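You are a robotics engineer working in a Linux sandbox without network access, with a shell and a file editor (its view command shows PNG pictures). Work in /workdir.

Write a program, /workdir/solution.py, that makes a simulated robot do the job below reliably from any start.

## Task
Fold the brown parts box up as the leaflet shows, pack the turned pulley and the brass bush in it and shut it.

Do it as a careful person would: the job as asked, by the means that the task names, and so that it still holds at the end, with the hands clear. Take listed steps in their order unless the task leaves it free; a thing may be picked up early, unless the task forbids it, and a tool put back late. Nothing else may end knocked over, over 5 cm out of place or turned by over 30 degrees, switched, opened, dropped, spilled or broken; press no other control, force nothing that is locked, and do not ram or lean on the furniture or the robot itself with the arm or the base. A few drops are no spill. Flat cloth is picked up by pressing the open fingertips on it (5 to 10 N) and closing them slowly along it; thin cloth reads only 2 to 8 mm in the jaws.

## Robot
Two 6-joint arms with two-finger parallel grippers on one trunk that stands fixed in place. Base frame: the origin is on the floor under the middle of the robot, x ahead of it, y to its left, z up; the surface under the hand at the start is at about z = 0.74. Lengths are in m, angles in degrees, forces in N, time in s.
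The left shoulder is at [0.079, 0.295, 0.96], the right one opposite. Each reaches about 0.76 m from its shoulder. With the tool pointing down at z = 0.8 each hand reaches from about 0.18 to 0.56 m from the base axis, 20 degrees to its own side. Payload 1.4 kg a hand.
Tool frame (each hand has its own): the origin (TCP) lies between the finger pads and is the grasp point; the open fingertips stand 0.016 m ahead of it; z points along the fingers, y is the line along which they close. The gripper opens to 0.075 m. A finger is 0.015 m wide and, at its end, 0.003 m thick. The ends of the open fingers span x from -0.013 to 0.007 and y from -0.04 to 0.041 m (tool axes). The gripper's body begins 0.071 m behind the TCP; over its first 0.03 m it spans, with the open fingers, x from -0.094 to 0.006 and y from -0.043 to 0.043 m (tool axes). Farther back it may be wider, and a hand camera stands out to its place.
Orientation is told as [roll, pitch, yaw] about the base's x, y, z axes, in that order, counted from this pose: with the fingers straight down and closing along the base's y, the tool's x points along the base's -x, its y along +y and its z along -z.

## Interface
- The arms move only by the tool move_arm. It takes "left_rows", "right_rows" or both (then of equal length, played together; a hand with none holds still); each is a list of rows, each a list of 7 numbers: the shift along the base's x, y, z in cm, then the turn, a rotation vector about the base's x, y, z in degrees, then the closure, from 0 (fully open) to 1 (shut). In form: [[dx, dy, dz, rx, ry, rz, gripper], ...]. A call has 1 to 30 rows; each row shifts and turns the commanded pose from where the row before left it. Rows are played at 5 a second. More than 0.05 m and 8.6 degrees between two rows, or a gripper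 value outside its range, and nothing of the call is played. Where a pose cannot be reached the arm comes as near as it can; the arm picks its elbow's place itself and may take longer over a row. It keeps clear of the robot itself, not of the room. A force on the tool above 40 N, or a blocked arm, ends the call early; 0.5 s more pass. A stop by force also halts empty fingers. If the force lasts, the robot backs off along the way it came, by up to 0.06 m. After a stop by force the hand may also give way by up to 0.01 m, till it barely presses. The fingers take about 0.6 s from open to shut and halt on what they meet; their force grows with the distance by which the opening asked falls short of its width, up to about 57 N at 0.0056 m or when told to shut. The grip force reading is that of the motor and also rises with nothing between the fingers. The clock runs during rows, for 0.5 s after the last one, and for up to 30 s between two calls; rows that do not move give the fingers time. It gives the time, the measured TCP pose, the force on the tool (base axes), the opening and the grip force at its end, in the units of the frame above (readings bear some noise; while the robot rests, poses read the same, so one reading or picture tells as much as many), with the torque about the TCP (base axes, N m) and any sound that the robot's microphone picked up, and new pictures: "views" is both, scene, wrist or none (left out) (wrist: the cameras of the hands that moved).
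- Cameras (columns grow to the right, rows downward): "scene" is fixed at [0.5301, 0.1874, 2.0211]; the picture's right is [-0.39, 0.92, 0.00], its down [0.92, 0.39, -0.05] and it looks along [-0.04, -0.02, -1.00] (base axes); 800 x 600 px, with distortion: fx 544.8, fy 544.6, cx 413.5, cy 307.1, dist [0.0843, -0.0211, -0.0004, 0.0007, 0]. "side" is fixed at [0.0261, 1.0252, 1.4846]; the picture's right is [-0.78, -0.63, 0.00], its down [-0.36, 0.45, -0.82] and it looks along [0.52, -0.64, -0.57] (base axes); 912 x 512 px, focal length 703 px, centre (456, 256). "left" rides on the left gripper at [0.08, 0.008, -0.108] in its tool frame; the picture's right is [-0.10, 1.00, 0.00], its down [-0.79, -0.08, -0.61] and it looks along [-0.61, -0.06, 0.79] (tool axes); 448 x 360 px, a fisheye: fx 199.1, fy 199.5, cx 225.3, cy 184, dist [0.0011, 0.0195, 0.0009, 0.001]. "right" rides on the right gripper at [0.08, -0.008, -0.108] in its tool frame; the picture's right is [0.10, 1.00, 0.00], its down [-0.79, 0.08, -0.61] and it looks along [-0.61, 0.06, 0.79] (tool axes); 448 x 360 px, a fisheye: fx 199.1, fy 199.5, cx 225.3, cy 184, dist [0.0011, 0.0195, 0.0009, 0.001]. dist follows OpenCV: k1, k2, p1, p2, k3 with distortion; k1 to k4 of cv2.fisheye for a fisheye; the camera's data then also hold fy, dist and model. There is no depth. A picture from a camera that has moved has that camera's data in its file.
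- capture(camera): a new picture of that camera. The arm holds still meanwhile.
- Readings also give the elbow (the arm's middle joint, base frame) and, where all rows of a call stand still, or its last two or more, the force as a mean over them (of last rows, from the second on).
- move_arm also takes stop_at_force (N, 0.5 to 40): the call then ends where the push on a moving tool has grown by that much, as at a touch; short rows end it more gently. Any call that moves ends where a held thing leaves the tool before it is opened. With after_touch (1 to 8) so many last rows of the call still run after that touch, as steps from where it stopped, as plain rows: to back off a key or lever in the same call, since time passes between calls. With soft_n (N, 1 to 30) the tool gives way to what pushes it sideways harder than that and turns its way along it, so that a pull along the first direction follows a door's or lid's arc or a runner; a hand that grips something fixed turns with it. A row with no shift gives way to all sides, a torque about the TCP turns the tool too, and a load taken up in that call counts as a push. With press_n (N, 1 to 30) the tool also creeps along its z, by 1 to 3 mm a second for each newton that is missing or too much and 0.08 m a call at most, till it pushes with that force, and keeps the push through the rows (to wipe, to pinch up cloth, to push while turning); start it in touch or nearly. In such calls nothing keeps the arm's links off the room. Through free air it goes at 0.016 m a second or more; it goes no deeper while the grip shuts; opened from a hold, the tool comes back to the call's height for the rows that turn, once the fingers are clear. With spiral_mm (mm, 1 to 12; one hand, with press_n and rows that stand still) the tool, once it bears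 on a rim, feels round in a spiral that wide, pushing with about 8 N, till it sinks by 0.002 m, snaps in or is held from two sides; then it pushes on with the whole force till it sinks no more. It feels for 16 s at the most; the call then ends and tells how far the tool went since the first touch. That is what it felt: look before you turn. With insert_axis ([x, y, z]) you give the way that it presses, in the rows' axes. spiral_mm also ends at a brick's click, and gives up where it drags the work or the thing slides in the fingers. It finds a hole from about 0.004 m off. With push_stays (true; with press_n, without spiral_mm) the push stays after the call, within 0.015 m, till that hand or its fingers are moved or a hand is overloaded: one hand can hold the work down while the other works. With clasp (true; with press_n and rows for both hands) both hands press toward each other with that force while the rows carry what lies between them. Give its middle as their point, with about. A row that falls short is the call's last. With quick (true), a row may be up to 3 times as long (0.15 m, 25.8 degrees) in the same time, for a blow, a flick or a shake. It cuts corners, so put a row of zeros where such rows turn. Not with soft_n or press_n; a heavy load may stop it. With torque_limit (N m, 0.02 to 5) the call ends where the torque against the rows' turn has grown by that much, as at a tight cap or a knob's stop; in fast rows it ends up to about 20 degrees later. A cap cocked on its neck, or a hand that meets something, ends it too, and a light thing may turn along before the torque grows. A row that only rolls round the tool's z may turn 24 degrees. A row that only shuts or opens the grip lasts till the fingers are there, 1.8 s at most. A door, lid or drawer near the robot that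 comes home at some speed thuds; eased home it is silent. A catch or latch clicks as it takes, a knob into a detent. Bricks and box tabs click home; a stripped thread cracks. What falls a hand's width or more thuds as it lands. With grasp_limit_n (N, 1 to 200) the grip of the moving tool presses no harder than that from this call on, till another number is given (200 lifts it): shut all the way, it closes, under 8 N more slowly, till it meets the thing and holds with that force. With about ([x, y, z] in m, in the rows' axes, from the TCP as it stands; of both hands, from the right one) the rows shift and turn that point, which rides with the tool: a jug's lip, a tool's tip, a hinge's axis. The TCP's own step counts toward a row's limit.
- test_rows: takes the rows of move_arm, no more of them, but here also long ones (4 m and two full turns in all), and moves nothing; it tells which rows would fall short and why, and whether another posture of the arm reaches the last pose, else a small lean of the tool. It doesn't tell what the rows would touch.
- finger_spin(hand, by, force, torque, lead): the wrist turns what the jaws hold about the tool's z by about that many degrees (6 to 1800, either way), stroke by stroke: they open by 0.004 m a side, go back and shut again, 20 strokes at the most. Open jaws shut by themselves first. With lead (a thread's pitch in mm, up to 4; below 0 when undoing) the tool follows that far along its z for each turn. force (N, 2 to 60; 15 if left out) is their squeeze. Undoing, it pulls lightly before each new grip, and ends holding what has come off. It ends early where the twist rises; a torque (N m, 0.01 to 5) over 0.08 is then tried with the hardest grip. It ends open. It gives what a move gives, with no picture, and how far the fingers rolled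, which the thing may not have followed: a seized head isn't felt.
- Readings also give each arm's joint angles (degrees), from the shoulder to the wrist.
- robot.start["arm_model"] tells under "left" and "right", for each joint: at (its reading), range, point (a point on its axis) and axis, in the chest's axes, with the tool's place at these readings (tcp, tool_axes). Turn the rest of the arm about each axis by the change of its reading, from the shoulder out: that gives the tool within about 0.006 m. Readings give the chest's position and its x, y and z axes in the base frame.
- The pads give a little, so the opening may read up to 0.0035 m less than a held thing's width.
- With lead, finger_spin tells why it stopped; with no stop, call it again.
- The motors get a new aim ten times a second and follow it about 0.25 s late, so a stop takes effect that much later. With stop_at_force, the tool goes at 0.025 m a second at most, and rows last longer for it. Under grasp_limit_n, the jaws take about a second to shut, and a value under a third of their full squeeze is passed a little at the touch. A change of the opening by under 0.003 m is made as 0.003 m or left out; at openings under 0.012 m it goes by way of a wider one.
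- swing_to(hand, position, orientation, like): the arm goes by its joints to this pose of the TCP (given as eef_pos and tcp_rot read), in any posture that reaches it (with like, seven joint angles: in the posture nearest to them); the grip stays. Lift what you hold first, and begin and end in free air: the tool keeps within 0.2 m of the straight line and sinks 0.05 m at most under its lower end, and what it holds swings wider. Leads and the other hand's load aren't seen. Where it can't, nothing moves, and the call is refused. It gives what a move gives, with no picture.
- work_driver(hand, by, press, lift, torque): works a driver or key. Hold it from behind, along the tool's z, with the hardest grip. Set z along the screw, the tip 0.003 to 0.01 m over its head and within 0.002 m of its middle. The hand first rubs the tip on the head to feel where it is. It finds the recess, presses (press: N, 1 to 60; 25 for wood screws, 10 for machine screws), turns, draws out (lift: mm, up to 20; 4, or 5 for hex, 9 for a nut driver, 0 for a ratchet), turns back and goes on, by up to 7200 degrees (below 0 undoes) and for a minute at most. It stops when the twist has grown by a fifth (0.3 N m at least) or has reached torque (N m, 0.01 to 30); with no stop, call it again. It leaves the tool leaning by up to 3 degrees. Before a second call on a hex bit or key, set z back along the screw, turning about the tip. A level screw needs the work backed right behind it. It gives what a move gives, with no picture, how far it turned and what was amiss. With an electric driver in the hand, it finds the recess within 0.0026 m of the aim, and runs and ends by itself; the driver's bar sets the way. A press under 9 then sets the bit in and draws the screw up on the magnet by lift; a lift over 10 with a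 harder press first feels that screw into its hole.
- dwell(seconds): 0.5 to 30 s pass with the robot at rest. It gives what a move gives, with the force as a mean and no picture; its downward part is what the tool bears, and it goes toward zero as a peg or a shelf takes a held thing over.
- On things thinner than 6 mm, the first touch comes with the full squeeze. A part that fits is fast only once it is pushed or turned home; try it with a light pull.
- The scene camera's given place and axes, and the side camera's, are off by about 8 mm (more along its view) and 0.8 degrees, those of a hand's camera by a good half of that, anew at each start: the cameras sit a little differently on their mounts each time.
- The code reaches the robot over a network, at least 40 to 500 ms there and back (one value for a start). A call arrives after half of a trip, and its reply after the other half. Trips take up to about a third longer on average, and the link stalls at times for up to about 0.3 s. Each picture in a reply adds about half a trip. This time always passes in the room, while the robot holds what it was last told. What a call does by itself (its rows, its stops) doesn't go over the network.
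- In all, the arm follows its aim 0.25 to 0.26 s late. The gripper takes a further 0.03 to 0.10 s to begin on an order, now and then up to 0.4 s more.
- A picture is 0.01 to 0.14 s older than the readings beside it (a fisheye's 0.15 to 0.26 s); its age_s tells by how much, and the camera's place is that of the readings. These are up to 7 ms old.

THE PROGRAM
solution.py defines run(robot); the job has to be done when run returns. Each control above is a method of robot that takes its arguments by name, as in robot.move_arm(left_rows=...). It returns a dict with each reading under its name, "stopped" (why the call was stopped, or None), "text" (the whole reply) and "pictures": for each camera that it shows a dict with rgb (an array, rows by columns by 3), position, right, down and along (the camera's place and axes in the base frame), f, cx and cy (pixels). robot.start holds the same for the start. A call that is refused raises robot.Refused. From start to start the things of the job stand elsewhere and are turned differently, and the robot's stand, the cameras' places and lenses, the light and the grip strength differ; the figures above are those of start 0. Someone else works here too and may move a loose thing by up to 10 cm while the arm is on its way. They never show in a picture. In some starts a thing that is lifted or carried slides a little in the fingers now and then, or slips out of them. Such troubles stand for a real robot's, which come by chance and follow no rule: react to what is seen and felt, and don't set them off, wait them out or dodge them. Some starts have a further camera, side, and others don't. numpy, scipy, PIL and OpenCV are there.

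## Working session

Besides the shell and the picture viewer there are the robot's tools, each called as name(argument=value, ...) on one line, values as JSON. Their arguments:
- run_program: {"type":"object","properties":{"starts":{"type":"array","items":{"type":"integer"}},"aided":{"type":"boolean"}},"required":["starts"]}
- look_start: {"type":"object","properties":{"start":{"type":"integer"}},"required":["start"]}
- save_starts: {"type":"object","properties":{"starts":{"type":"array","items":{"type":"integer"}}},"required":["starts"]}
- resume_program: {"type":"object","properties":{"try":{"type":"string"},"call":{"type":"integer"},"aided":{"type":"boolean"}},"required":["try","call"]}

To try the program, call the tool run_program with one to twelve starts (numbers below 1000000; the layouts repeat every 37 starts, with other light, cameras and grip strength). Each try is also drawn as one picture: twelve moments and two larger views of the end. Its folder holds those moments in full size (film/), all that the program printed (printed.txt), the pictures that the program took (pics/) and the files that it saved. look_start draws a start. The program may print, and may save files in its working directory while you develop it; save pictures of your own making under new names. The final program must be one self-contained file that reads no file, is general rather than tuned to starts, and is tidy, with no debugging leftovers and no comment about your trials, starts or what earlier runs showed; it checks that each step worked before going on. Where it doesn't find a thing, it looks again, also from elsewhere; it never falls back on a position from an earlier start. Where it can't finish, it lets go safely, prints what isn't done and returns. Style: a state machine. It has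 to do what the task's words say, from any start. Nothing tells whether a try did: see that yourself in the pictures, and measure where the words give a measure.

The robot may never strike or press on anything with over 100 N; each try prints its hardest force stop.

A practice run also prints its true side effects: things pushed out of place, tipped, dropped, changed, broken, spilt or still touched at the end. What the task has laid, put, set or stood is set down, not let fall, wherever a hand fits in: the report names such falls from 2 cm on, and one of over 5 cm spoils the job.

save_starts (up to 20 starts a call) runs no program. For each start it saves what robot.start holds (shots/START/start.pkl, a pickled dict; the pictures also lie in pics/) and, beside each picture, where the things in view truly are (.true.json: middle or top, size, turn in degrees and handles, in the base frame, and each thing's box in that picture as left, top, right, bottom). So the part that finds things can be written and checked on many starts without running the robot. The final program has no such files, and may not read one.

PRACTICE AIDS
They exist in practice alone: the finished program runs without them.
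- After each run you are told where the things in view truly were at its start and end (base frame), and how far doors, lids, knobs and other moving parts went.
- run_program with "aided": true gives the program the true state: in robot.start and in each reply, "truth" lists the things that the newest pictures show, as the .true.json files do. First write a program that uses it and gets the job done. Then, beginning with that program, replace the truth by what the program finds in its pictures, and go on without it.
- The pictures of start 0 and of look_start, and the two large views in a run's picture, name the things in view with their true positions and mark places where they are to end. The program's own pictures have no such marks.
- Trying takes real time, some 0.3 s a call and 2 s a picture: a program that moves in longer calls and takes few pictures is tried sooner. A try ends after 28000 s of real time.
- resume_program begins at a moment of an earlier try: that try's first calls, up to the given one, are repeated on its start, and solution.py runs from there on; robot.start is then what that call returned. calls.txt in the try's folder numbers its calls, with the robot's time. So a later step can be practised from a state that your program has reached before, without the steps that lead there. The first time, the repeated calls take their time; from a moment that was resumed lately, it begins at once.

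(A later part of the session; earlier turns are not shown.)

```bash
cd /workdir && cmp solution.py w/solution_134.py && echo same && diff -rq src /tmp/src_134; wc -l src/*.py; cat build; cat w/cfg.py; ls runs | tail -30
```

```text
same
   205 src/a_base.py
   211 src/b_arm.py
   216 src/c_view.py
   201 src/d_track.py
   166 src/e_rig.py
   192 src/f_poses.py
   213 src/g_plan.py
   385 src/h_hands.py
   425 src/j_job.py
  2214 total
#!/bin/bash
# ./build        -> dev stub (w/dbg.py + w/cfg.py drive w/prog.py);  ./build final -> clean file
cd /workdir; cat src/[a-y]_*.py > w/prog.py
if [ "$1" = final ]; then cp w/prog.py solution.py; else printf "import sys\nsys.path.insert(0, '/workdir/w')\ndef run(robot):\n    import dbg\n    dbg.run(robot)\n" > solution.py; fi
TRACE='push_blank carry_box poke fold_over turn_ear pick set_down back_off raise_back_wall tuck seat_tabs'.split()
PEEK='poke turn_ear fold_over raise_back_wall set_down tuck'.split()
GO=('shut','roll'); PEEKGO=()
CAM='scene'
MAXSET=6
def patch(dbg):
    import prog
    dbg.traced(prog.Job,'hold',after=lambda s,res,hand,pose,*a,**k: pose.at[2]>50 and dbg.log('HOLD',dbg.STATE['state'],pose.at,s.tip(hand)-pose.at,'op',s.arms[hand].opening),quiet=True)
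128_start3883
128_start3884
129_start3877
130_start3877
131_start3888
131_start3889
131_start3891
131_start3892
131_start3893
131_start3895
131_start3897
131_start3899
131_start3900
131_start3901
131_start3914
131_start3917
132_start3917
133_start3917
134_start3902
134_start3903
134_start3904
134_start3905
134_start3906
134_start3907
134_start3909
134_start3910
134_start3911
134_start3912
134_start3913
134_start3915
```

```bash
cd /workdir && cat src/j_job.py
```

```text
# ---------------------------------------------------------------- the job

class Job(Hands):
    """A state machine: each state does one step, checks it and names the next state. After a setback the hands
    back off and the state begins again from what is seen."""

    TRIES = 6
    AFTER_SETBACK = dict.fromkeys(('shut', 'press', 'reopen'), 'check_lid')
    GOALS = {'survey': 'the box is not folded, the parts are not packed and the box is not shut',
             'pack': 'the parts are not both packed and the box is not shut',
             'check_lid': 'the box is not shut'}
    # Postures over the blank: x, y, z, tilt, spin and lean.
    CALIBRATION = ((0, 0, 130, 0, 0, 0), (-40, 40, 90, -15, 50, 15), (-40, -40, 70, 20, 70, -15),
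                   (30, 0, 60, 25, -20, 25), (0, 50, 60, -10, -70, -25), (-60, -40, 60, 15, -50, 0),
                   (0, 0, 60, 30, 0, -25))

    def __init__(self, robot):
        super().__init__(robot)
        self.views = [View(robot.start['pictures'][hand], self.arms[hand]) for hand in HANDS]
        self.tries, self.undone = Counter(), self.GOALS['survey']

    def run(self, state='survey'):
        while state != 'done':
            self.undone = self.GOALS.get(state, self.undone)
            self.tries[state] += 1
            if self.tries[state] > self.TRIES:
                print(f'Stopped at the step "{state}": {self.undone}.')
                return
            try:
                state = self.enter(state)
            except (Setback, self.rig.robot.Refused) as setback:
                print(f'{state}: {setback}')
                self.back_off()
                if isinstance(setback, NoWay) and self.station and self.tries[state] > 1:
                    self.planner.shun(self.station, self.box.place)
                state = self.AFTER_SETBACK.get(state, state)
        print('The box is folded, packed and shut.')

    def enter(self, state):
        return getattr(self, state)()

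    def back_off(self):
        """Lets go of everything and takes the hands out of the way."""
        for hand, arm in self.arms.items():
            if self.rig.carrying and hand == 'right' and arm.opening > 20:
                with suppress(Setback):
                    pose = arm.measured()
                    self.rig.move(hand, [raised(pose, 4 - pose.at[2], opening=0, step=5)], stop_at_force=8)
        self.rig.carrying = False
        for hand, arm in self.arms.items():
            with suppress(Setback):
                pose = arm.measured()
                opening = pose.opening + 14 if arm.aim.opening < pose.opening - .8 else pose.opening
                self.rig.move(hand, [pose._replace(opening=min(opening, FULL_OPENING))], rest=3, grasp_limit_n=200)
        low = [hand for hand, arm in self.arms.items() if arm.aimed().at[2] < 160]
        for step, waiting in (self.withdraw, low), (self.rig.resync, list(HANDS)), (self.park, list(HANDS)):
            for hand in HANDS * 2:
                if hand in waiting:
                    with suppress(Setback):
                        step(hand)
                        waiting.remove(hand)

    # -------- getting ready

    def survey(self):
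        """Looks at the table from high up and finds the flat blank."""
        def lookout(arm, heading, radius):
            return outward(arm, vec(*arm.root[:2], 290) + about_z(heading)[:, 0] * radius, 16, opening=0)

        for hand, arm in self.arms.items():
            self.rig.move(hand, [lookout(arm, azimuth(arm, arm.aimed().at), 260)])
        for heading, radius in (20, 200), (-35, 220):
            for side, (hand, arm) in zip((1, -1), self.arms.items()):
                self.rig.fly(hand, lookout(arm, side * heading, radius), 3)
                self.views.append(self.view(hand))
        for self.box.place in self.box.search(self.views + [View(self.rig.picture('scene'))]):
            if sum(self.box.locate(view.refresh(), calibrate=True) for view in self.views[::-1]) >= 2:
                self.room.draw([view.refresh() for view in self.views], self.box.place)
                return 'calibrate'
        self.box.place = None
        raise Setback('the flat blank is nowhere to be seen')

    def study_blank(self, rounds):
        """Looks at the flat blank in many postures, from which the arms' errors follow."""
        for hand in HANDS:
            side = 1 if hand == 'left' else -1
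            self.park(other(hand))
            for x, y, z, tilt, spin, lean in rounds:
                at = vec(*self.box.place[:2]) + (x, side * (y + 30), z)
                with suppress(NoWay):
                    self.fly(hand, self.viewpoint(hand, at, (tilt, tilt + 12), side * spin, side * lean), 3)
                    self.views.append(self.view(hand))
                    self.box.locate(self.views[-1], calibrate=True)
            if self.box.lessons[hand] < 3:
                raise Setback(f'the {hand} camera does not see the blank well')

    def calibrate(self):
        self.study_blank(self.CALIBRATION[:4])
        self.room.draw([view.refresh() for view in self.views], self.box.place)
        self.planner = Planner(self.rig, self.room)
        return 'clear'

    def clear(self):
        """Finds the parts and sets them down where the folding won't sweep them away."""
        views = [view for view in self.views[::-1] if view.arm.hand == 'right']
        for part in PARTS:
            seen = (self.spot_part(view, part, vec(400, -120), 280) for view in views)
            if part.name not in self.parts and (at := next((at for at in seen if at is not None), None)) is not None:
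                self.parts[part.name] = at
        area = self.planner.work_area(self.box.place)
        for part in PARTS:
            at = self.parts[part.name] if part.name in self.parts else self.find(part)
            if area.query(at)[0] < 60 or self.planner.reach('right', at, PACKING_TILT) < 10:
                self.put_aside(part, area)
        return 'place'

    def place(self):
        self.park('right')
        self.look('left')
        self.bring_to('sides')
        self.study_blank(self.CALIBRATION[1:])
        return 'sides'

    # -------- the leaflet's steps

    def sides(self):
        for hand, fold in SIDES.items():
            if self.box.angles[fold.name] < 81:
                self.bring_to('sides')
                if self.fold_over(hand, fold) < 81:
                    raise Setback(f'the {fold.name} does not stand')
                self.box.angles.update({f'{hand} {end} ear': -20 for end in END_NAME.values()})
        return 'ears'

    def ears(self):
        for ear in EARS:
            name = ear_name(*ear)
            if self.box.angles[name] < EAR_IN:
                self.bring_to(name)
                if self.turn_ear(*ear) < EAR_IN - 15:
                    raise Setback(f'the {name} has sprung back')
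        self.park(*HANDS)
        return 'front_wall'

    def front_angles(self):
        """The angles of the front wall, and of the inner wall against it."""
        wall, top, inner = (self.box.angles[name] for name in ROLLED)
        return wall, top + inner

    def look_at_front(self):
        guesses = [dict(zip(ROLLED, (wall, min(bend, 45), max(bend - 45, 0))))
                   for wall in range(0, 90, 10) for bend in range(0, 130, 15)]
        self.look('right', guesses + [ROLLED], vec(-70, -110, 150))
        return self.front_angles()

    def front_wall(self):
        """Lifts the front wall and the inner wall off the table, so that the jaws get round them."""
        self.bring_to('front')
        self.park('right')
        self.hold('left', INNER_WALL.holder, INNER_WALL.holding)
        if self.front_angles()[1] < 25:
            self.approach('right', INNER_WALL.beyond(10, 0))
            self.poke('right', INNER_WALL, INNER_WALL.end, INNER_WALL.thrust, 4)
            self.box.angles['wall top'] = 41
            if self.look_at_front()[1] < 25:
                raise Setback('the inner wall is still flat')
        wall = self.front_angles()[0]
        if wall < 35:
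            fold = FRONT_WALL
            self.fly('right', self.above('right', in_world(self.box.place, FRONT_START), 88))
            self.go('right', FRONT_START, rest=1)
            if wall < 10:
                self.go('right', *CURL, rest=1)
                self.rig.wait(5)
            self.go('right', fold.beyond(25, 15, fold.lean, step=10), fold.beyond(15, 4.5, fold.lean), rest=1)
            self.go('right', fold.beyond(0, 4.5, fold.lean),
                    *(fold.push(angle, 14) for angle in np.linspace(18, fold.end, 10)), rest=1)
            self.rig.wait(8)
            self.go('right', fold.push(70, 14, 0), fold.push(55, 14, 0), fold.push(45, 14, 0, 15),
                    fold.beyond(30, 45, fold.lean))
            self.box.angles['front wall'] = springs_back_to(86)
            if self.look_at_front()[0] < 35:
                raise Setback('the front wall does not stay up')
        self.withdraw('left')
        return 'roll'

    def roll(self):
        """Rolls the inner wall over the ears and presses its tabs into their slots."""
        if self.tries['roll'] > 1 and self.look_at_front()[0] < 35:
            return 'front_wall'
        self.bring_to('front')
        self.hold('left', ROLL_HOLDER)
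        if self.box.angles['front wall'] < 80:
            self.roll_inner_wall()
        else:
            self.approach('right', OVER_THE_ROLL, 80)
            self.go('right', OVER_THE_ROLL, astride(9, 36), rest=1)
        for _ in range(5):
            if 'click' not in self.rig.heard:
                self.seat_tabs()
        self.go('right', astride(90, 24)._replace(step=15))
        self.let_go('left')
        if self.look_at_front()[0] < 80 or 'click' not in self.rig.heard:
            raise Setback('the tabs have not clicked home')
        self.box.angles.update(ROLLED)
        return 'wings'

    def roll_inner_wall(self):
        """The inner wall first rides on the ears and drags them in. Eased off, it lets them spring back."""
        def follows(poses):
            for pose in poses:
                self.go('right', pose)
            return self.tip('right')[2] < poses[-1].at[2] + 15

        entry, self.rig.heard = roll(35, 20, 30, 55, load=0), ''
        self.fly('right', in_world(self.box.place, shifted(entry, 0, -20, 70)))
        self.go('right', entry._replace(step=15), rest=1)
        if not (follows(ROLL_UP) and any(follows(ROLL_OVER) for _ in range(3)) and follows(ROLL_DOWN)):
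            raise Setback('the inner wall has jammed on the ears')
        self.go('right', astride(28, 28, 3), astride(20, 33, 2), astride(9, 36), rest=1)
        self.box.angles.update(ROLLED)

    def seat_tabs(self):
        """A hard pinch drags the tabs to their slots; a light one lets the rear pad take the inner wall down."""
        for opening in 30, 26, 22, 18, 14, 8, 0:
            self.go('right', astride(9, opening), rest=3)
        if self.arms['right'].opening < 4 and 'click' not in self.rig.heard:
            raise Setback('the jaws have missed the rolled wall')
        self.press_down((8, 18))
        self.go('right', astride(22, 24), rest=1)
        self.go('right', astride(22, 0), rest=5, grasp_limit_n=10)
        self.press_down((5, 10, 14, 18, 22) if self.arms['right'].opening < 12 else ())

    def press_down(self, forces):
        """Pushes the pinched wall down till both tabs click, and opens the jaws."""
        for force in forces:
            if self.rig.heard.count('click') < 2 and self.tip('right')[2] > 6:
                self.go('right', astride(self.tip('right')[2] - 2, 0, force=-force * Z), rest=2)
        height = self.tip('right')[2]
        self.go('right', astride(height, 0), rest=1)
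        self.go('right', astride(height, 24), rest=2, grasp_limit_n=200)

    def wings(self):
        """The lid's wings and flap are creased while the lid still lies on the table, which backs them."""
        for hand, fold in WINGS.items():
            if self.box.angles[fold.name] < 86:
                self.bring_to('wings')
                if self.fold_over(hand, fold) < 86:
                    raise Setback(f'the {fold.name} does not stand')
        return 'flap'

    def flap(self):
        self.bring_to('lid')
        if self.fold_over('left', FLAP) < 40:
            raise Setback('the flap does not stand')
        return 'back_wall'

    def look_at_lid(self):
        """The angles of the back wall and the lid."""
        guesses = [{**guess, 'flap': flap} for guess in between({'back wall': (0, 96), 'lid': (0, 96)}, 8)
                   for flap in (28, 52, 88)]
        self.look('left', guesses, vec(-120, 80, 200))
        return self.box.angles['back wall'], self.box.angles['lid']

    def hold_wall_top(self):
        """Holds the box down by its front wall, which leaves the lid room to come over."""
        self.park('left')
        for shift in 0, -4:
            self.hold('right', shifted(TOP_HOLDER, 0, shift, 0), vec(0, 6, -22), 60)
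            if self.tip('right')[1] < TOP_HOLDER.at[1] + shift + 5:
                return
            self.withdraw('right')
        raise Setback('the right hand slips off the front wall')

    def lift_lid(self):
        """Lifts the lid and the back wall by the flap, till they stay high enough to be pushed from behind."""
        wall, lid, flap = (self.box.angles[name] for name in ('back wall', 'lid', 'flap'))
        self.approach('left', flap_pinch(wall, flap, 30, 50, lid), 50)
        self.go('left', flap_pinch(wall, flap, 30, 50, lid), flap_pinch(wall, flap, 30, 0, lid))
        self.pinch_card('left', flap_pinch(wall, flap, 0, 0, lid))
        lifts = [flap_pinch(max(angle, wall + lid / 2), flap, 0) for angle in (10, 20, 26, 35, 43, 50, 55, 60)]
        lifts = [pose for pose in lifts if self.reaches('left', pose)]
        self.go('left', *lifts, rest=1)
        self.rig.wait(6)
        self.go('left', *lifts[:1:-1])
        self.go('left', flap_pinch(26, flap, 30))
        self.go('left', flap_pinch(26, flap, 30, 50))
        self.box.angles.update({'back wall': 18, 'lid': 0})

    def raise_back_wall(self):
        """Pushes the lid from behind till the back wall stands."""
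        if self.box.angles['back wall'] < 25:
            self.lift_lid()
        wall, lid = self.box.angles['back wall'], max(0, self.box.angles['lid'])
        entry = lid_push(wall - 8, lid, gap=5)
        self.fly('left', in_world(self.box.place, shifted(entry, 0, 60, max(0, 80 - entry.at[2]))))
        self.go('left', shifted(entry, 0, 55, 0), entry, rest=1)
        self.go('left', *(lid_push(angle, lid, .7) for angle in sweep(wall, WALL_UP, 10)), rest=1)
        return lid

    def back_wall(self):
        if self.tries['back_wall'] > 1:
            self.look_at_lid()
        self.bring_to('lid')
        self.hold_wall_top()
        lid = self.raise_back_wall()
        self.rig.wait(6)
        self.go('left', *(lid_push(angle, lid) for angle in (80, 70, 60, 50)), lid_push(45, lid, gap=25))
        self.box.angles['back wall'] = 42
        self.withdraw('left')
        self.let_go('right')
        if self.look_at_lid()[0] < 30:
            raise Setback('the back wall does not stay up')
        return 'pack'

    def pack(self):
        """Sets the parts down in the box. One that has slipped into it is taken up again if the fingers fit."""
        self.box.foreign = .2
        for part in PARTS:
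            if part.name not in self.packed:
                self.bring_to('lid')
                self.park('left')
                self.look('right')
                at = self.find(part)
                if not self.inside(at) and self.planner.reach('right', at, PACKING_TILT) < 5:
                    self.put_aside(part, cKDTree(self.box.points() * (1, 1, 0)))
                if not self.inside(at) or self.grip_in_box(part):
                    tilt, start = self.pick(part, (PACKING_TILT, 5, 22))
                    slot = -part.slot if any(taken @ part.slot > 0 for taken in self.packed.values()) else part.slot
                    self.set_down(part, start, in_world(self.box.place, part_in_box(part, slot, tilt)), 80)
                    if not self.inside(self.find(part)):
                        raise Setback(f'the {part.name} is not in the box')
                self.packed[part.name] = self.in_box(self.parts.pop(part.name))
        return 'check_lid'

    def check_lid(self):
        """Sees how far the lid is shut and names what is left to do."""
        self.park('right')
        wall, lid = self.look_at_lid()
        if wall + lid < 170:
            return 'press' if wall + lid > 140 else 'reopen' if lid > 20 else 'shut'
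        self.park('left')
        return 'done'

    def shut(self):
        """The left hand brings the lid over and then backs the box; the right one tucks the flap in."""
        self.bring_to('lid')
        self.hold_wall_top()
        lid = self.raise_back_wall()
        self.box.angles.update({'back wall': 60, 'lid': 45})
        if self.tries['shut'] > 1:  # a lid that has been creased before gives way, unless it is pushed near its hinge
            self.go('left', *(lid_push(WALL_UP, lid, 1.5, lower=lower) for lower in (0, 80)), rest=1)
            self.rig.wait(8)
            self.go('left', *(lid_push(WALL_UP, angle, 1.5, lower=lower) for angle, lower in ((20, 78), (28, 40))))
            lid = 34
        self.go('left', *(lid_push(WALL_UP, angle, 1.5) for angle in np.linspace(lid, 46, 6)), rest=1)
        self.go('left', lid_push(WALL_UP, 38, .5), rest=1)
        if self.tip('left')[2] > lid_push(WALL_UP, 38).at[2] + 5:
            raise Setback('the wings have caught on the ears')
        self.go('right', TOP_HOLDER, shifted(TOP_HOLDER, 0, -4, 5), OFF_THE_TOP)
        self.go('left', *(lid_push(90, angle, 1.5) for angle in (48, 55, 60)), rest=3)
        self.box.angles.update({'back wall': 88, 'lid': 58})
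        before = self.box.place
        self.glance('right', between({'lid': (48, 68), 'flap': (24, 64)}))
        if distance(self.box.place, before) > 25:
            raise Setback('the box has slid away')
        flap = self.box.angles['flap']
        self.go('right', BEFORE_TUCK, Tuck(55, flap).front_only(38, 58, 20),
                Tuck(55, flap).front_only(38, 58), Tuck(55, max(68, flap + 8)).front_only(38, 58), rest=1)
        self.go('left', lid_push(90, 60, gap=20), lid_push(90, 60)._replace(at=vec(0, 100, 125)),
                BACKSTOP._replace(at=vec(0, 100, 70)), BACKSTOP._replace(at=vec(0, 85, 14), step=20))
        stop = self.come_down('left', in_world(self.box.place, BACKSTOP), 9)
        self.rig.move('left', [raised(stop, 7), stop._replace(step=4), stop._replace(force=-15 * Z)], rest=1)
        self.tuck()
        self.go('left', BACKSTOP._replace(at=vec(0, 88, 2)), BACKSTOP._replace(at=vec(0, 135, 50)))
        self.rig.wait(8)
        self.withdraw('right')
        self.box.angles.update({'back wall': 89, 'lid': 91, 'flap': 88})
        return 'check_lid'

    def tuck(self):
        """Bends the flap under, lowers the lid till the flap is behind the front wall, and pushes it home."""
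        correction = np.zeros(3)
        bending = [Tuck(lid, flap).front_only(lean, opening) for lid, flap, lean, opening in (
            (54, 72, 36, 58), (53, 80, 32, 54), (52, 90, 28, 50), (52, 100, 25, 46), (53, 110, 24, 42))]
        lowering = [[Tuck(*angles).both() for angles in stage]
                    for stage in ([(55, 116)], [(59, 116), (63, 116)], [(66, 115), (70, 112)])]
        entering = [[Tuck(72, 108).both()]]
        entering += [[Tuck(lid, 90).rear_only(lean, opening, vec(0, *force))] for lid, lean, opening, force in (
            (73, 28, 41, (2, -2)), (75, 22, 43, (1, -3)), (77, 16, 46, (0, -3)), (79, 10, 48, (0, -3)))]
        for number, stage in enumerate([bending, *lowering, *entering]):
            self.go('right', *(pose._replace(at=pose.at + correction) for pose in stage), rest=1)
            lag = stage[-1].at - self.tip('right')
            if number <= len(lowering):
                correction += np.clip(lag * (0, .5, .5), -3, 3)
        if lag[2] < -6:
            raise Setback('the flap has not gone in')
        self.go('right', *(Tuck(lid, 90).rear_only(lean, opening, -force * Z) for lid, lean, opening, force in (
            (84, 4, 43, 3), (90, 0, 42, 4), (90, 0, 42, 7))), rest=2)

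    def press(self):
        """Presses down a lid whose flap is in."""
        self.park('left')
        self.hold('right', ON_THE_LID, -7 * Z)
        self.rig.wait(8)
        self.withdraw('right')
        return 'check_lid'

    def reopen(self):
        """A lid that has been down is too slack for tucking. Laid flat again, it gets its spring back."""
        self.bring_to('lid')
        self.park('left')
        self.approach('right', LAYING_BACK[0], 60)
        self.go('right', *LAYING_BACK, rest=1)
        self.rig.wait(10)
        self.box.angles.update({'back wall': 7, 'lid': 7})
        self.let_go('right')
        if sum(self.look_at_lid()) > 35:
            raise Setback('the lid does not lie flat')
        self.fold_over('left', FLAP)
        return 'check_lid'


def run(robot):
    Job(robot).run()
```

```bash
cd /workdir && cat src/f_poses.py src/h_hands.py
```

```text
# ---------------------------------------------------------------- poses at the box, in the box frame

SIDE_NAME = {-1: 'left', 1: 'right'}
END_NAME = {-1: 'front', 1: 'back'}
EARS = (1, -1), (1, 1), (-1, -1), (-1, 1)
WALL_UP, EAR_IN, WALL_TOP = 88, 76, 61


def pressing(x, y, turn, z=CARD):
    return Pose(vec(x, y, z), turn, 0)


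def jaws(front, lean, opening, force=NO_FORCE, step=8):
    """Jaws that open along Y and point toward +Y by `lean`, with the front finger's tip at a point."""
    return Pose(front + vec(0, cos(lean), sin(lean)) * opening / 2, pointing(0, lean, Y), opening, force, step)


def pinch(name, point, along, angles, flip, opening=0, step=15):
    """The pads on both faces of a panel, at a point and pointing in a direction given on the flat blank."""
    R, shift = panel_frame(name, angles)
    y, z = flip * R[:, 2], R @ along
    return Pose(R @ vec(*point, CARD / 2) + shift, np.column_stack([cross(y, z), y, z]), opening, step=step)


def ear_name(sx, sy):
    return f'{SIDE_NAME[sx]} {END_NAME[sy]} ear'


def ear_pinch(sx, sy, angle, flip, opening=0, lift=0, side=WALL_UP):
    name = ear_name(sx, sy)
    return pinch(name, (sx * (127 + lift), sy * 96.3), -sx * X, {name: angle, PANELS[name].parent: side}, flip, opening)


def ear_holder(sx, sy):
    return pressing(-55 * sx, 12 - 124 * sy, pointing(90 - 90 * sx, tilt=20))


def wall_pinch(sx, flip, opening=0, lift=0):
    name = SIDE_NAME[sx] + ' side'
    return pinch(name, (sx * (128 + lift), 0), -sx * X, {name: 90}, flip, opening)


def flap_pinch(back_wall, flap, opening, out=0, lid=0):
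    angles = {'back wall': back_wall, 'lid': lid, 'flap': min(flap, 120 - back_wall - lid)}
    along = vec(sin(8), -cos(8))
    return pinch('flap', (vec(22, 263) - out * along)[:2], along, angles, -1, opening, 12)


def lid_push(back_wall, lid, force=0., gap=0, lower=0):
    """Shut fingers behind the lid, near its far end or lower down."""
    angles, turn = {'back wall': back_wall, 'lid': lid}, pointing(0, 38 + .15 * lid, -Y)
    _, along, across = panel_frame('lid', angles)[0].T
    inward = -turn[:, 2] if back_wall + lid < 52 else along
    at = folded('lid', vec(0, 232.5), angles) - (21 + .15 * lid + lower) * inward - (2 + gap) * across
    drag = along * np.interp(back_wall, [30, 70], [2, 0]) * (force > 0)
    return Pose(np.maximum(at, (-np.inf, -np.inf, 13)), turn, 0, across * force - drag, 14)


class Fold:
    """Poses of one fingertip that raises a panel lying on the table about its hinge."""

    POKE_LEAN = 9

    def __init__(self, name, length, heading, holder, end, lean=25, tilt=0, jam=0, hinge=None, opening=37.6, crease=150,
                 thrust=9):
        self.opening, self.crease, self.thrust = opening, crease, thrust
        self.name, self.length, self.heading, self.holder, self.end = name, length, heading, holder, end
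        self.lean, self.tilt, self.jam, self.out = lean, tilt, jam, PANELS[name].out
        self.holding = 3 * self.out - 25 * Z
        self.hinge = vec(*PANELS[name].hinge[:2]) if hinge is None else hinge

    def ray(self, angle):
        return self.out * cos(angle) + Z * sin(angle)

    def polar(self, at):
        return np.hypot((at - self.hinge) @ self.out, at[2]), atan2(at[2], (at - self.hinge) @ self.out)

    def pose(self, at, lean, force=NO_FORCE, step=8, tilt=0):
        turn = pointing(self.heading, lean, -self.out, tilt)
        return Pose(at, turn, self.opening, force, step, pad_point(turn, self.out, self.opening))

    def beyond(self, distance, height, lean=POKE_LEAN, force=NO_FORCE, step=5):
        return self.pose(self.hinge + self.out * (self.length + distance) + Z * height, lean, force, step)

    def poke(self, angle, push, lift, grow=0):
        """The pad pressed against the cut edge, which it takes along by friction."""
        at = self.hinge + self.ray(angle) * (self.length + grow * angle / 60)
        lean = self.POKE_LEAN - .4 * max(0, angle - 30)
        return self.pose(at, lean, lift * self.ray(angle + 90) - push * self.ray(angle), 6)

    def push(self, angle, start=9, load=1, gap=0):
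        """The fingertip under the raised edge, then behind the panel."""
        along, across = self.ray(angle), self.ray(angle + 90)
        under = max(0, self.length * sin(min(start, 14)) - 1) / cos(self.lean)
        depth = np.interp(angle, [40, 80], [under, max(under, 12)])
        clear = CARD / 2 + gap + 3 * max(0, sin(angle - 90 + self.lean))
        edge = self.hinge + Z * CARD / 2 + along * self.length
        at = edge - across * clear - depth * self.ray(max(angle, 90 - self.lean))
        bending = self.crease * np.radians(.4 * angle + 8) / (self.length - depth) * np.clip((angle - start) / 15, 0, 1)
        force = across * (bending + self.jam * max(0, angle - 131)) - along * np.interp(angle, [40, 70, 100], [5, 2, 0])
        return self.pose(at, self.lean, load * force, 8, self.tilt * np.interp(angle, [40, 100], [0, 1]))

    def key_poses(self):
        return [self.beyond(12, 0), self.beyond(8, 0, self.lean), self.push(90), self.push(self.end)]


SIDES = {SIDE_NAME[sx]: Fold(SIDE_NAME[sx] + ' side', 58.2, 90, pressing(-46 * sx, 0, pointing(90, 17, sx * X)), 150,
                             jam=.5) for sx in (-1, 1)}
WINGS = {SIDE_NAME[sx]: Fold(SIDE_NAME[sx] + ' wing', 49.8, 90, pressing(-25 * sx, 180, pointing(90, 28, sx * X, 15)),
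                             162, lean=28, tilt=15) for sx in (-1, 1)}
FLAP = Fold('flap', 50, 0, pressing(0, 152, pointing(0, 25, Y)), 103, thrust=14)
INNER_WALL = Fold('inner wall', 60.6, 0, pressing(-19, 12, pointing(0, 15, -Y)), 85, hinge=vec(0, -123), thrust=11)
FRONT_WALL = Fold('front wall', 60, 0, INNER_WALL.holder, 86, lean=38, opening=0, crease=300)
FRONT_START = FRONT_WALL.beyond(65, 12, FRONT_WALL.lean, step=20)
ROLL_HOLDER = pressing(-25, 100, pointing(0, 15, -Y))
TOP_HOLDER = Pose(vec(0, -59, WALL_TOP), pointing(0, 38, Y), 7)
OFF_THE_TOP = Pose(vec(0, -160, 70), TOP_HOLDER.turn, 0)
BEFORE_TUCK = Pose(vec(0, -117, 148), TOP_HOLDER.turn, 58, step=25)
BACKSTOP = pressing(0, 62, pointing(0, 26, -Y), 0)
ON_THE_LID = pressing(0, -25, pointing(0), WALL_TOP + CARD)
LAYING_BACK = [Pose(vec(-22, y, z), pointing(0, lean, Y), 0, -force * Z, 8) for y, z, lean, force in (
    (-20, 85, 38, 0), (85, 72, 38, 0), (112, 55, 34, 0), (140, 32, 30, 0), (160, 12, 25, 0), (165, CARD, 25, 8))]


# Shut fingers under the inner wall that lift the front wall off the table with it.
CURL = [FRONT_WALL.pose(vec(0, y, z), FRONT_WALL.lean, vec(0, 3, 1) * load)
        for y, z, load in ((-132, 10, 0), (-127, 23, .5), (-122, 35, 1), (-116, 44, 1))]


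def roll(front_wall, bend, lean, opening=None, load=1):
    """Jaws astride the front wall: the rear finger rolls the inner wall over, the front one backs the wall."""
    angles = {'front wall': front_wall, 'wall top': bend / 2, 'inner wall': bend / 2}
    rear = folded('inner wall', vec(10, -161.4), angles)
    opening = opening or min(70, (rear[1] + 64.5) / cos(lean))
    force = panel_frame('inner wall', angles)[0][:, 2] * min(4, bend / 15 + 1) * load
    return jaws(rear - vec(0, cos(lean), sin(lean)) * opening, lean, opening, force, 6)


ROLL_UP = [roll(*row) for row in (
    (50, 35, 30, 55), (60, 48, 30, 55), (68, 62, 30, 55), (74, 76, 30, 55), (80, 88, 30, 55), (85, 100, 30))]
ROLL_OVER = [roll(88, 112, 28), roll(90, 72, 38)._replace(force=3 * Y), roll(90, 100, 30), roll(90, 112, 28),
             roll(90, 125, 24), roll(90, 140, 20)]
ROLL_DOWN = [roll(90, 152, 14), roll(90, 162, 9), roll(90, 170, 5)]


def astride(height, opening, lean=0, force=NO_FORCE):
    """Jaws round the rolled front wall, the front finger against its outside."""
    return Pose(vec(10, -63.5 + max(opening, 11) / 2, height), pointing(0, lean, Y), opening, force, 4)


OVER_THE_ROLL = shifted(astride(14, 50), 0, -9, 0)._replace(step=8)


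class Tuck:
    """Open jaws astride the flap's crease: the front tip bends the flap in, the rear one brings the lid down."""

    FLAP_ARM, LID_ARM, LID_LENGTH, LID_TORQUE = 30, 78, 113, 70

    def __init__(self, lid, flap):
        angles, give = {'back wall': 89, 'lid': lid, 'flap': flap}, vec(0, 2)
        self.front = folded('flap', vec(0, 232.5 + self.FLAP_ARM), angles) + give
        self.rear = folded('lid', vec(0, 119.6 + self.LID_ARM), angles) + give
        _, self.along_flap, across_flap = panel_frame('flap', angles)[0].T
        self.across_lid, self.flap = panel_frame('lid', angles)[0][:, 2], flap
        push = np.interp(flap, [55, 70, 95, 120], [0, 55, 95, 105]) / self.FLAP_ARM
        self.on_flap = across_flap * push
        self.lacking = self.LID_TORQUE - push * (self.FLAP_ARM + self.LID_LENGTH * cos(flap))
        self.across_flap = across_flap

    def front_only(self, lean, opening, gap=0):
        force = self.on_flap + self.along_flap * self.lacking / (self.LID_LENGTH * sin(self.flap))
        return jaws(self.front - gap * self.across_flap, lean, opening, force * (gap == 0))

    def both(self):
        line = self.rear - self.front
        force = self.on_flap + self.across_lid * self.lacking / self.LID_ARM
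        return jaws(self.front, atan2(line[2], line[1]), norm(line), force)

    def rear_only(self, lean, opening, force):
        return jaws(self.rear - vec(0, cos(lean), sin(lean)) * opening, lean, opening, force)


def round_part(at, height, heading, tilt):
    """Open jaws round a part that lies on the table."""
    turn = pointing(heading, tilt=tilt)
    return Pose(at + vec(*5 * turn[:2, 2], height), turn, FULL_OPENING, step=8)


def part_in_box(part, at, tilt=PACKING_TILT, heading=0):
    return Pose(at + Z * (CARD + part.grip), pointing(heading, tilt=tilt), step=8)


# ---------------------------------------------------------------- looking and handling

class Hands:
    """What the robot can do at the box and with the parts."""

    def __init__(self, robot):
        self.room = Room()
        self.rig = Rig(robot, self.room)
        self.arms = self.rig.arms
        self.box = Tracker(self.arms)
        self.planner = self.station = None
        self.parts, self.packed, self.near_misses, self.futile = {}, {}, Counter(), []

    def go(self, hand, *poses, **options):
        self.rig.move(hand, [in_world(self.box.place, pose) for pose in poses], **options)

    def in_box(self, at):
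        return (at - vec(*self.box.place[:2])) @ about_z(self.box.place[2])

    def reaches(self, hand, pose):
        return self.rig.margin_of(hand, in_world(self.box.place, pose)) > -4

    def tip(self, hand, point=TIP):
        return self.in_box(self.arms[hand].measured(point).at)

    def view(self, hand):
        return View(self.rig.picture(hand), self.arms[hand], View.AHEAD[self.room.on_table(View.AHEAD) > 10])

    def fly(self, hand, pose, rest=0):
        self.mind_the_box()
        self.rig.fly(hand, pose, rest)

    def park(self, *hands):
        self.mind_the_box()
        for hand in hands:
            self.rig.park(hand)

    def mind_the_box(self):
        if self.box.place is not None:
            self.rig.clutter = np.vstack([self.box.points(), *(at + 20 * Z for at in self.parts.values())])

    def viewpoint(self, hand, at, tilts=(0, 15, 30), spin=0, lean=0):
        """The pose nearest to a world point that the hand can take."""
        arm = self.arms[hand]
        for near in sorted(at + grid(span(160, 32), span(224, 32), [0]), key=lambda near: norm(near - at)):
            for tilt in tilts:
                pose = outward(arm, near, tilt, spin, lean, 0)
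                if self.rig.margin_of(hand, pose) > 15 and self.rig.apart(hand, pose) > 30:
                    return pose
        raise NoWay(f'the {hand} hand has no room to look')

    def look(self, hand, guesses=({},), at=vec(0, 30, 150)):
        """Finds the box from above a point of it, else from other places, else anywhere on the table."""
        views = []
        for shift in (0, 0, 0), (-60, 0, 50), (0, 0, 110):
            target = placed(self.box.place, [at])[0] + shift
            target = np.maximum(target, (0, -np.inf, self.box.points()[:, 2].max() + 50))
            self.fly(hand, self.viewpoint(hand, target), 3)
            views.append(self.view(hand))
            if self.box.locate(views[-1], guesses):
                return
        last = self.box.place
        for self.box.place in self.box.search(views + [View(self.rig.picture('scene'))]):
            if any(self.box.locate(view, guesses) for view in views):
                return
        self.box.place = last
        raise Setback('the box does not show as expected')

    def above(self, hand, pose, height):
        """A world pose raised by a height, or by less where the arm's reach ends."""
        heights = np.linspace(height, .6 * height, 5)
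        return raised(pose, max(heights, key=lambda z: min(self.rig.margin_of(hand, raised(pose, z)), 8)))

    def glance(self, hand, guesses):
        """Finds the box from where a hand is. A picture that surprises gives way to a second one."""
        place, angles = self.box.place, dict(self.box.angles)
        if self.box.locate(self.view(hand), guesses) and distance(self.box.place, place) < 12:
            return True
        self.box.place, self.box.angles = place, angles
        self.rig.wait(1)
        return self.box.locate(self.view(hand), guesses)

    def approach(self, hand, pose, height=100, guesses=({},)):
        """Goes above a pose at the box and makes sure that the box is still in its place, unless it is being held."""
        before = self.box.place
        pose = self.above(hand, in_world(before, pose), height)
        self.fly(hand, pose, 3)
        if not self.glance(hand, guesses) and self.tip(other(hand))[2] > WALL_TOP + 10:
            self.look(hand)
            self.fly(hand, pose)
        if distance(self.box.place, before) > 25:
            raise Setback('the box has been moved')

    def hold(self, hand, pose, force=-18 * Z, height=100, guesses=({},)):
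        self.approach(hand, pose, height, guesses)
        aim = self.come_down(hand, in_world(self.box.place, pose._replace(force=force)), 12)
        self.rig.move(hand, [raised(aim, 0, step=5), aim], rest=1)
        if norm((self.tip(hand) - pose.at) * (.5, .5, 1)) > 14:
            raise Setback(f'the {hand} hand has no hold on the box')

    def come_down(self, hand, pose, height):
        """Stops above a world pose, and gives the pose to aim at in order to arrive there."""
        above = raised(pose, height, step=12)
        self.rig.move(hand, [above], rest=1)
        return shifted(pose, *np.clip(above.at - self.arms[hand].measured(pose.point).at, -5, 5) * (1, 1, 0))

    def withdraw(self, hand, length=70):
        """Takes the force off and draws the fingers back the way they point, or up if there is no room for that."""
        pose = self.arms[hand].aimed()
        ends = (pose._replace(at=pose.at + length * way, step=15) for way in (-pose.turn[:, 2], Z))
        self.rig.move(hand, [pose, max(ends, key=lambda end: min(self.rig.margin_of(hand, end), -8))])

    def let_go(self, hand):
        self.withdraw(hand)
        self.park(hand)

    # -------- moving the box

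    def push_blank(self, goal):
        before = self.box.place
        (hand, tilt, spin), way, after = self.planner.push(before, goal, list(self.parts.values()), self.futile)
        poses = [outward(self.arms[hand], at, tilt, spin, opening=0)._replace(force=-2.5 * Z, step=10) for at in way]
        self.park(other(hand))
        self.fly(hand, self.above(hand, poses[0], 100), 3)
        if self.box.locate(self.view(hand), calibrate=True) and distance(self.box.place, before) > 12:
            return
        self.futile.append(way[0])
        self.rig.move(hand, [raised(poses[0], 25, step=15), raised(poses[0], 0, step=5), *poses], rest=1)
        course = (way[-1] - way[-2]) / norm(way[-1] - way[-2])
        lag = np.clip((way[-1] - self.arms[hand].measured().at) @ course, 0, 25)
        if self.rig.margin_of(hand, farther := shifted(poses[-1], *lag * course)) > 5 < lag:
            self.rig.move(hand, [farther], rest=1)
        back = shifted(poses[-1], *-8 * course)
        self.rig.move(hand, [raised(back, 0), self.above(hand, back, 50)])
        self.box.place, self.box.anchor = after, None
        self.look(hand)
        if distance(self.box.place, before) > .4 * distance(after, before):
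            self.futile.clear()

    def carry_box(self, goal):
        hand, sx, flip, places = self.planner.carry(self.box.place, goal, self.box.angles)
        self.park(other(hand))
        self.approach(hand, wall_pinch(sx, flip, 40), 80)
        self.go(hand, wall_pinch(sx, flip, 40))
        self.pinch_card(hand, wall_pinch(sx, flip))
        self.rig.move(hand, [in_world(place, wall_pinch(sx, flip, lift=1)) for place in places[1:]], rest=2)
        self.box.place = places[-1]
        self.go(hand, wall_pinch(sx, flip, 25))
        self.rig.move(hand, [self.above(hand, in_world(self.box.place, wall_pinch(sx, flip, 25)), 60)])
        self.look(hand)

    def pinch_card(self, hand, pose):
        self.go(hand, pose, rest=3)
        if not 1 < self.arms[hand].opening < 4.5:
            raise Setback(f'the {hand} hand has missed the card')

    def bring_to(self, station):
        """Pushes the flat blank, or carries the box by a side, to where both hands can do a stage's work."""
        self.station = None
        for _ in range(14):
            if self.planner.suits(station, self.box.place, self.near_misses[station]):
                self.station = station
                return
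            self.near_misses[station] += distance(self.box.place, self.planner.places[station]) < 70
            walled = all(self.box.angles[fold.name] > 70 for fold in SIDES.values())
            (self.carry_box if walled else self.push_blank)(self.planner.places[station])
        raise Setback('the box does not get to its place')

    # -------- folding

    def poke(self, hand, fold, top, push, grow=0):
        """Lifts a flat panel by its cut edge till the crease keeps it a little off the table."""
        self.go(hand, fold.beyond(11, 12, step=20), fold.beyond(7, 0), fold.beyond(7, 0, force=-3 * Z),
                fold.beyond(0, 0, force=-3 * Z - 2 * fold.out), fold.beyond(0, 0, force=-4 * Z - push * fold.out))
        lead = reached = 0
        for goal in top / 2, top * .8, *[top] * 5:
            poses = [fold.poke(angle, np.interp(angle, [33, 48], [push, 7]), min(1.5, angle / 15) + lead, grow)
                     for angle in sweep(reached, goal, 4)[1:]]
            self.go(hand, *poses, rest=1)
            at = self.tip(hand, poses[-1].point)
            radius, angle = fold.polar(at)
            if radius < fold.length - 15:
                self.go(hand, fold.pose(at + 2 * Z, fold.POKE_LEAN), fold.beyond(25, at[2] + 2, step=12))
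                return False
            if angle > top - 2:
                break
            lead, reached = lead + .08 * (goal - angle), goal
        self.rig.wait(4)
        self.go(hand, fold.poke(top, 3, 0, grow), fold.poke(.75 * top, 2, 0, grow), fold.poke(.5 * top, 1, 0, grow),
                fold.beyond(25, .7 * fold.length * sin(top), step=12))
        return angle > top - 10

    def fold_over(self, hand, fold):
        """Folds a panel from where it is far enough over to spring back to its place, and looks at the result."""
        start = self.box.angles[fold.name]
        self.park(hand)
        self.hold(other(hand), fold.holder, fold.holding)
        loose, self.box.angles = self.box.angles, {**self.box.angles, 'back wall': 0, 'lid': 0}
        if start < 25:
            self.approach(hand, fold.beyond(10, 0))
            any(self.poke(hand, fold, 33, fold.thrust + more) for more in (0, 2, 4))
            self.go(hand, fold.beyond(9, 7, fold.lean, step=10), fold.beyond(7, 0, fold.lean, -3 * Z), rest=1)
            start, error = 9, Z * np.clip(self.tip(hand, fold.push(0).point)[2] - .3, -3, 3)
            entry = [fold.beyond(6, 1, fold.lean), fold.push(start, load=0)]
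        else:
            entry, error = [fold.push(start, load=0, gap=15)], 0
            self.approach(hand, entry[0], 60)
        angles = np.r_[np.arange(start, 40, 6), np.arange(max(start, 40), fold.end, 8), fold.end]
        poses = entry + [fold.push(angle, start) for angle in angles]
        self.go(hand, *(pose._replace(at=pose.at + error) for pose in poses), rest=1)
        self.rig.wait(8)
        self.go(hand, *(fold.push(angle, load=0) for angle in np.linspace(fold.end, .6 * fold.end - 14, 6)))
        self.box.angles = {**loose, fold.name: springs_back_to(fold.end)}
        self.withdraw(hand)
        self.withdraw(other(hand))
        watcher = other(hand) if fold.end > 120 else hand
        self.park(other(watcher))
        self.look(watcher, between({fold.name: (0, 112)}), fold.hinge - 70 * fold.out + 150 * Z)
        return self.box.angles[fold.name]

    def turn_ear(self, sx, sy):
        """Turns an ear past its place, with a new pinch where the wrist's range ends, and looks at the result."""
        hand, name, holder = SIDE_NAME[sx], ear_name(sx, sy), ear_holder(sx, sy)
        guesses = between({name: (-40, 104)}, 8)
        self.park(hand)
        self.hold(other(hand), holder, -8 * Z, guesses=guesses)
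        while (start := self.box.angles[name]) < EAR_IN:
            angles = sweep(start, 148 if sy > 0 else 140, 4)
            counts = {flip: np.cumprod([self.reaches(hand, ear_pinch(sx, sy, angle, flip)) for angle in angles]).sum()
                      for flip in (1, -1)}
            flip = max(counts, key=counts.get)
            end = angles[max(counts[flip] - 1, 0)]
            rest = springs_back_to(end)
            if rest < max(start, 0) + 5:
                raise NoWay(f'the {hand} hand cannot turn the {name}')
            self.approach(hand, ear_pinch(sx, sy, start, flip, 45), 75)
            self.go(hand, ear_pinch(sx, sy, start, flip, 45))
            self.go(other(hand), holder._replace(force=-18 * Z))
            self.pinch_card(hand, ear_pinch(sx, sy, start, flip))
            self.go(hand, *(ear_pinch(sx, sy, angle, flip) for angle in sweep(start, end, 7)), rest=1)
            self.rig.wait(8)
            self.box.angles[name] = rest
            self.go(hand, *(ear_pinch(sx, sy, angle, flip) for angle in sweep(end, rest, 7)),
                    ear_pinch(sx, sy, rest, flip, side=92))
            self.go(hand, ear_pinch(sx, sy, rest, flip, 25, side=90))
            self.go(other(hand), holder)
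            self.go(hand, ear_pinch(sx, sy, rest, flip, 25, 50, side=90))
        self.withdraw(other(hand))
        self.park(hand)
        self.approach(other(hand), holder, guesses=guesses)
        return self.box.angles[name]

    # -------- the parts

    def spot_part(self, view, part, middle, reach):
        """The part's place if it shows clearly in this view."""
        def allowed(points):
            return (self.room.on_table(points) > 5) & (self.room.from_leaflet(points) > 30)

        at, clarity = find_part(view, part, middle, reach, allowed)
        return at if clarity > .37 else None

    def find(self, part):
        """Looks for a part where it was last seen, then over the table's right half and the box."""
        spots = [self.parts[part.name]] if part.name in self.parts else []
        self.park('left')
        for at in spots + [vec(350, -250), vec(520, -200), vec(400, 0), vec(280, -100)]:
            self.fly('right', self.viewpoint('right', at + Z * max(150, self.box.points()[:, 2].max() + 40)), 3)
            found = self.spot_part(self.view('right'), part, at, 170)
            if found is not None:
                self.parts[part.name] = found
                return found
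        self.parts.pop(part.name, None)
        raise Setback(f'the {part.name} is nowhere to be seen')

    def inside(self, at):
        return bool(np.all(abs(self.in_box(at)[:2]) < (75, 45)))

    def grip_in_box(self, part):
        """The pose, if there is one, in which the fingers fit between a part, the walls and the other part."""
        at, opening = self.in_box(self.parts[part.name]), part.flange + 10
        for heading, room in (0, 54 - abs(at[1] - 2)), (90, 88 - abs(at[0])):
            pose = part_in_box(part, at, heading=heading)._replace(opening=opening)
            tips = at + np.outer((-.5, .5), pose.turn[:, 1] * opening)
            if room > opening / 2 + 17 and all(norm(tips - taken).min() > 36 for taken in self.packed.values()):
                return in_world(self.box.place, pose)
        return None

    def other_things(self, part):
        return np.vstack([self.box.points(), *(at for name, at in self.parts.items() if name != part.name)])

    def grip_for(self, part, tilts):
        """The first tilt with which the open fingers reach a part, and the pose that is clearest of other things."""
        at, others = self.parts[part.name], self.other_things(part)
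        heading = azimuth(self.arms['right'], at)
        if self.inside(at) and (pose := self.grip_in_box(part)):
            return PACKING_TILT, pose
        at = at + X * np.clip(TRUNK_FRONT + 35 - at[0], 0, 6)
        for tilt in tilts if at[0] - part.flange / 2 > TRUNK_FRONT else ():
            poses = [round_part(at, part.grip, heading + spin, tilt) for spin in (0, 25, -25, 50, -50, 80, -80)]
            poses = [pose for pose in poses if min(self.rig.margin_of('right', raised(pose, z)) for z in (0, 60)) > 5]
            if poses:
                return tilt, max(poses, key=lambda pose: min(45, *(
                    norm(others - pose.at - y * pose.turn[:, 1]).min() for y in (-42, 42))))
        return None, None

    def close_on(self, hand, part, pose, squeeze):
        self.rig.move(hand, [pose], rest=1)
        self.rig.move(hand, [pose._replace(opening=0)], rest=4, grasp_limit_n=20)
        self.rig.move(hand, [pose._replace(opening=0)], rest=1, grasp_limit_n=squeeze)
        if abs(self.arms[hand].opening - part.width) > 5 and abs(self.arms[hand].opening - part.flange) > 3:
            raise Setback(f'the fingers have missed the {part.name}')

    def fetch_plan(self, part):
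        """The hand and the poses that take a part to a free place nearby which is well in the right hand's reach."""
        def way(heading, tilt):
            grip = round_part(at, 8, heading, tilt)
            return [*(shifted(grip, *-back * grip.turn[:, 2]) for back in (70, 35)), grip,
                    round_part(goal, 8, heading, tilt), round_part(goal, 60, heading, .7 * tilt)]

        def margin(plan):
            return min(self.rig.margin_of(plan[0], pose) for pose in plan[1])

        at = self.parts[part.name]
        goals = at + 80 * about_z(np.arange(0, 360, 15))[..., 0]
        merits = (self.planner.reach('right', goals, PACKING_TILT), cKDTree(self.other_things(part)).query(goals)[0],
                  self.room.on_table(goals))
        goal = goals[np.argmax(np.minimum(merits, 50).sum(0))]
        ways = [way(heading, tilt) for heading in range(-90, 91, 15) for tilt in (-34, -20, 5, 25, 42)]
        plan = max(product(HANDS, ways), key=margin)
        if margin(plan) < -8:
            raise Setback(f'the {part.name} is out of reach')
        return plan

    def fetch(self, part):
        """Draws a part out that lies too far off for the right hand, or under the trunk's edge."""
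        hand, (entry, _, grip, end, above) = self.fetch_plan(part)
        self.park(other(hand))
        self.fly(hand, entry)
        self.close_on(hand, part, grip, 20)
        self.rig.move(hand, [raised(grip, 6, opening=0), raised(end, 6, opening=0), end._replace(opening=0)], rest=1)
        self.rig.move(hand, [end], rest=2, grasp_limit_n=200)
        self.rig.move(hand, [above])
        self.parts[part.name] = end.at * (1, 1, 0)

    def pick(self, part, tilts):
        for _ in range(5):
            self.find(part)
            tilt, pose = self.grip_for(part, tilts)
            if pose is None:
                self.fetch(part)
                continue
            self.fly('right', raised(pose, 60), 3)
            found = self.spot_part(self.view('right'), part, pose.at, 130)
            if found is not None and norm(found - self.parts[part.name]) < 9:
                break
        else:
            raise Setback(f'the {part.name} does not stay in its place')
        pose = self.come_down('right', pose, 20)
        self.close_on('right', part, pose, 200)
        self.rig.carrying = True
        del self.parts[part.name]
        return tilt, pose._replace(opening=0)

    def set_down(self, part, start, end, height):
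        """Carries the held part from one world pose to another at a height, and lets it go there."""
        arm = self.arms['right']
        self.rig.move('right', [raised(start, height, step=15)])
        self.rig.move('right', [raised(end, height + start.at[2] - end.at[2], step=25)], rest=1)
        if arm.opening < part.width - 8:
            raise Setback(f'the {part.name} has slipped out of the fingers')
        end = self.come_down('right', end, 15)
        self.rig.move('right', [end._replace(force=-1.5 * Z, step=4)], rest=1)
        self.rig.carrying = False
        opening = arm.opening + 12
        self.rig.move('right', [end._replace(opening=opening)], rest=2)
        self.rig.move('right', [raised(end, height, opening=opening, step=15)])
        self.parts[part.name] = end.at * (1, 1, 0)

    def put_aside(self, part, area):
        tilt, start = self.pick(part, (PACKING_TILT, 5, 25, -10, 35, -20, -28, 42, 48))
        spot = self.planner.spot(area, start.at, tilt, self.parts.values())
        self.set_down(part, start, outward(self.arms['right'], spot + part.grip * Z, tilt, opening=0), 30)
```

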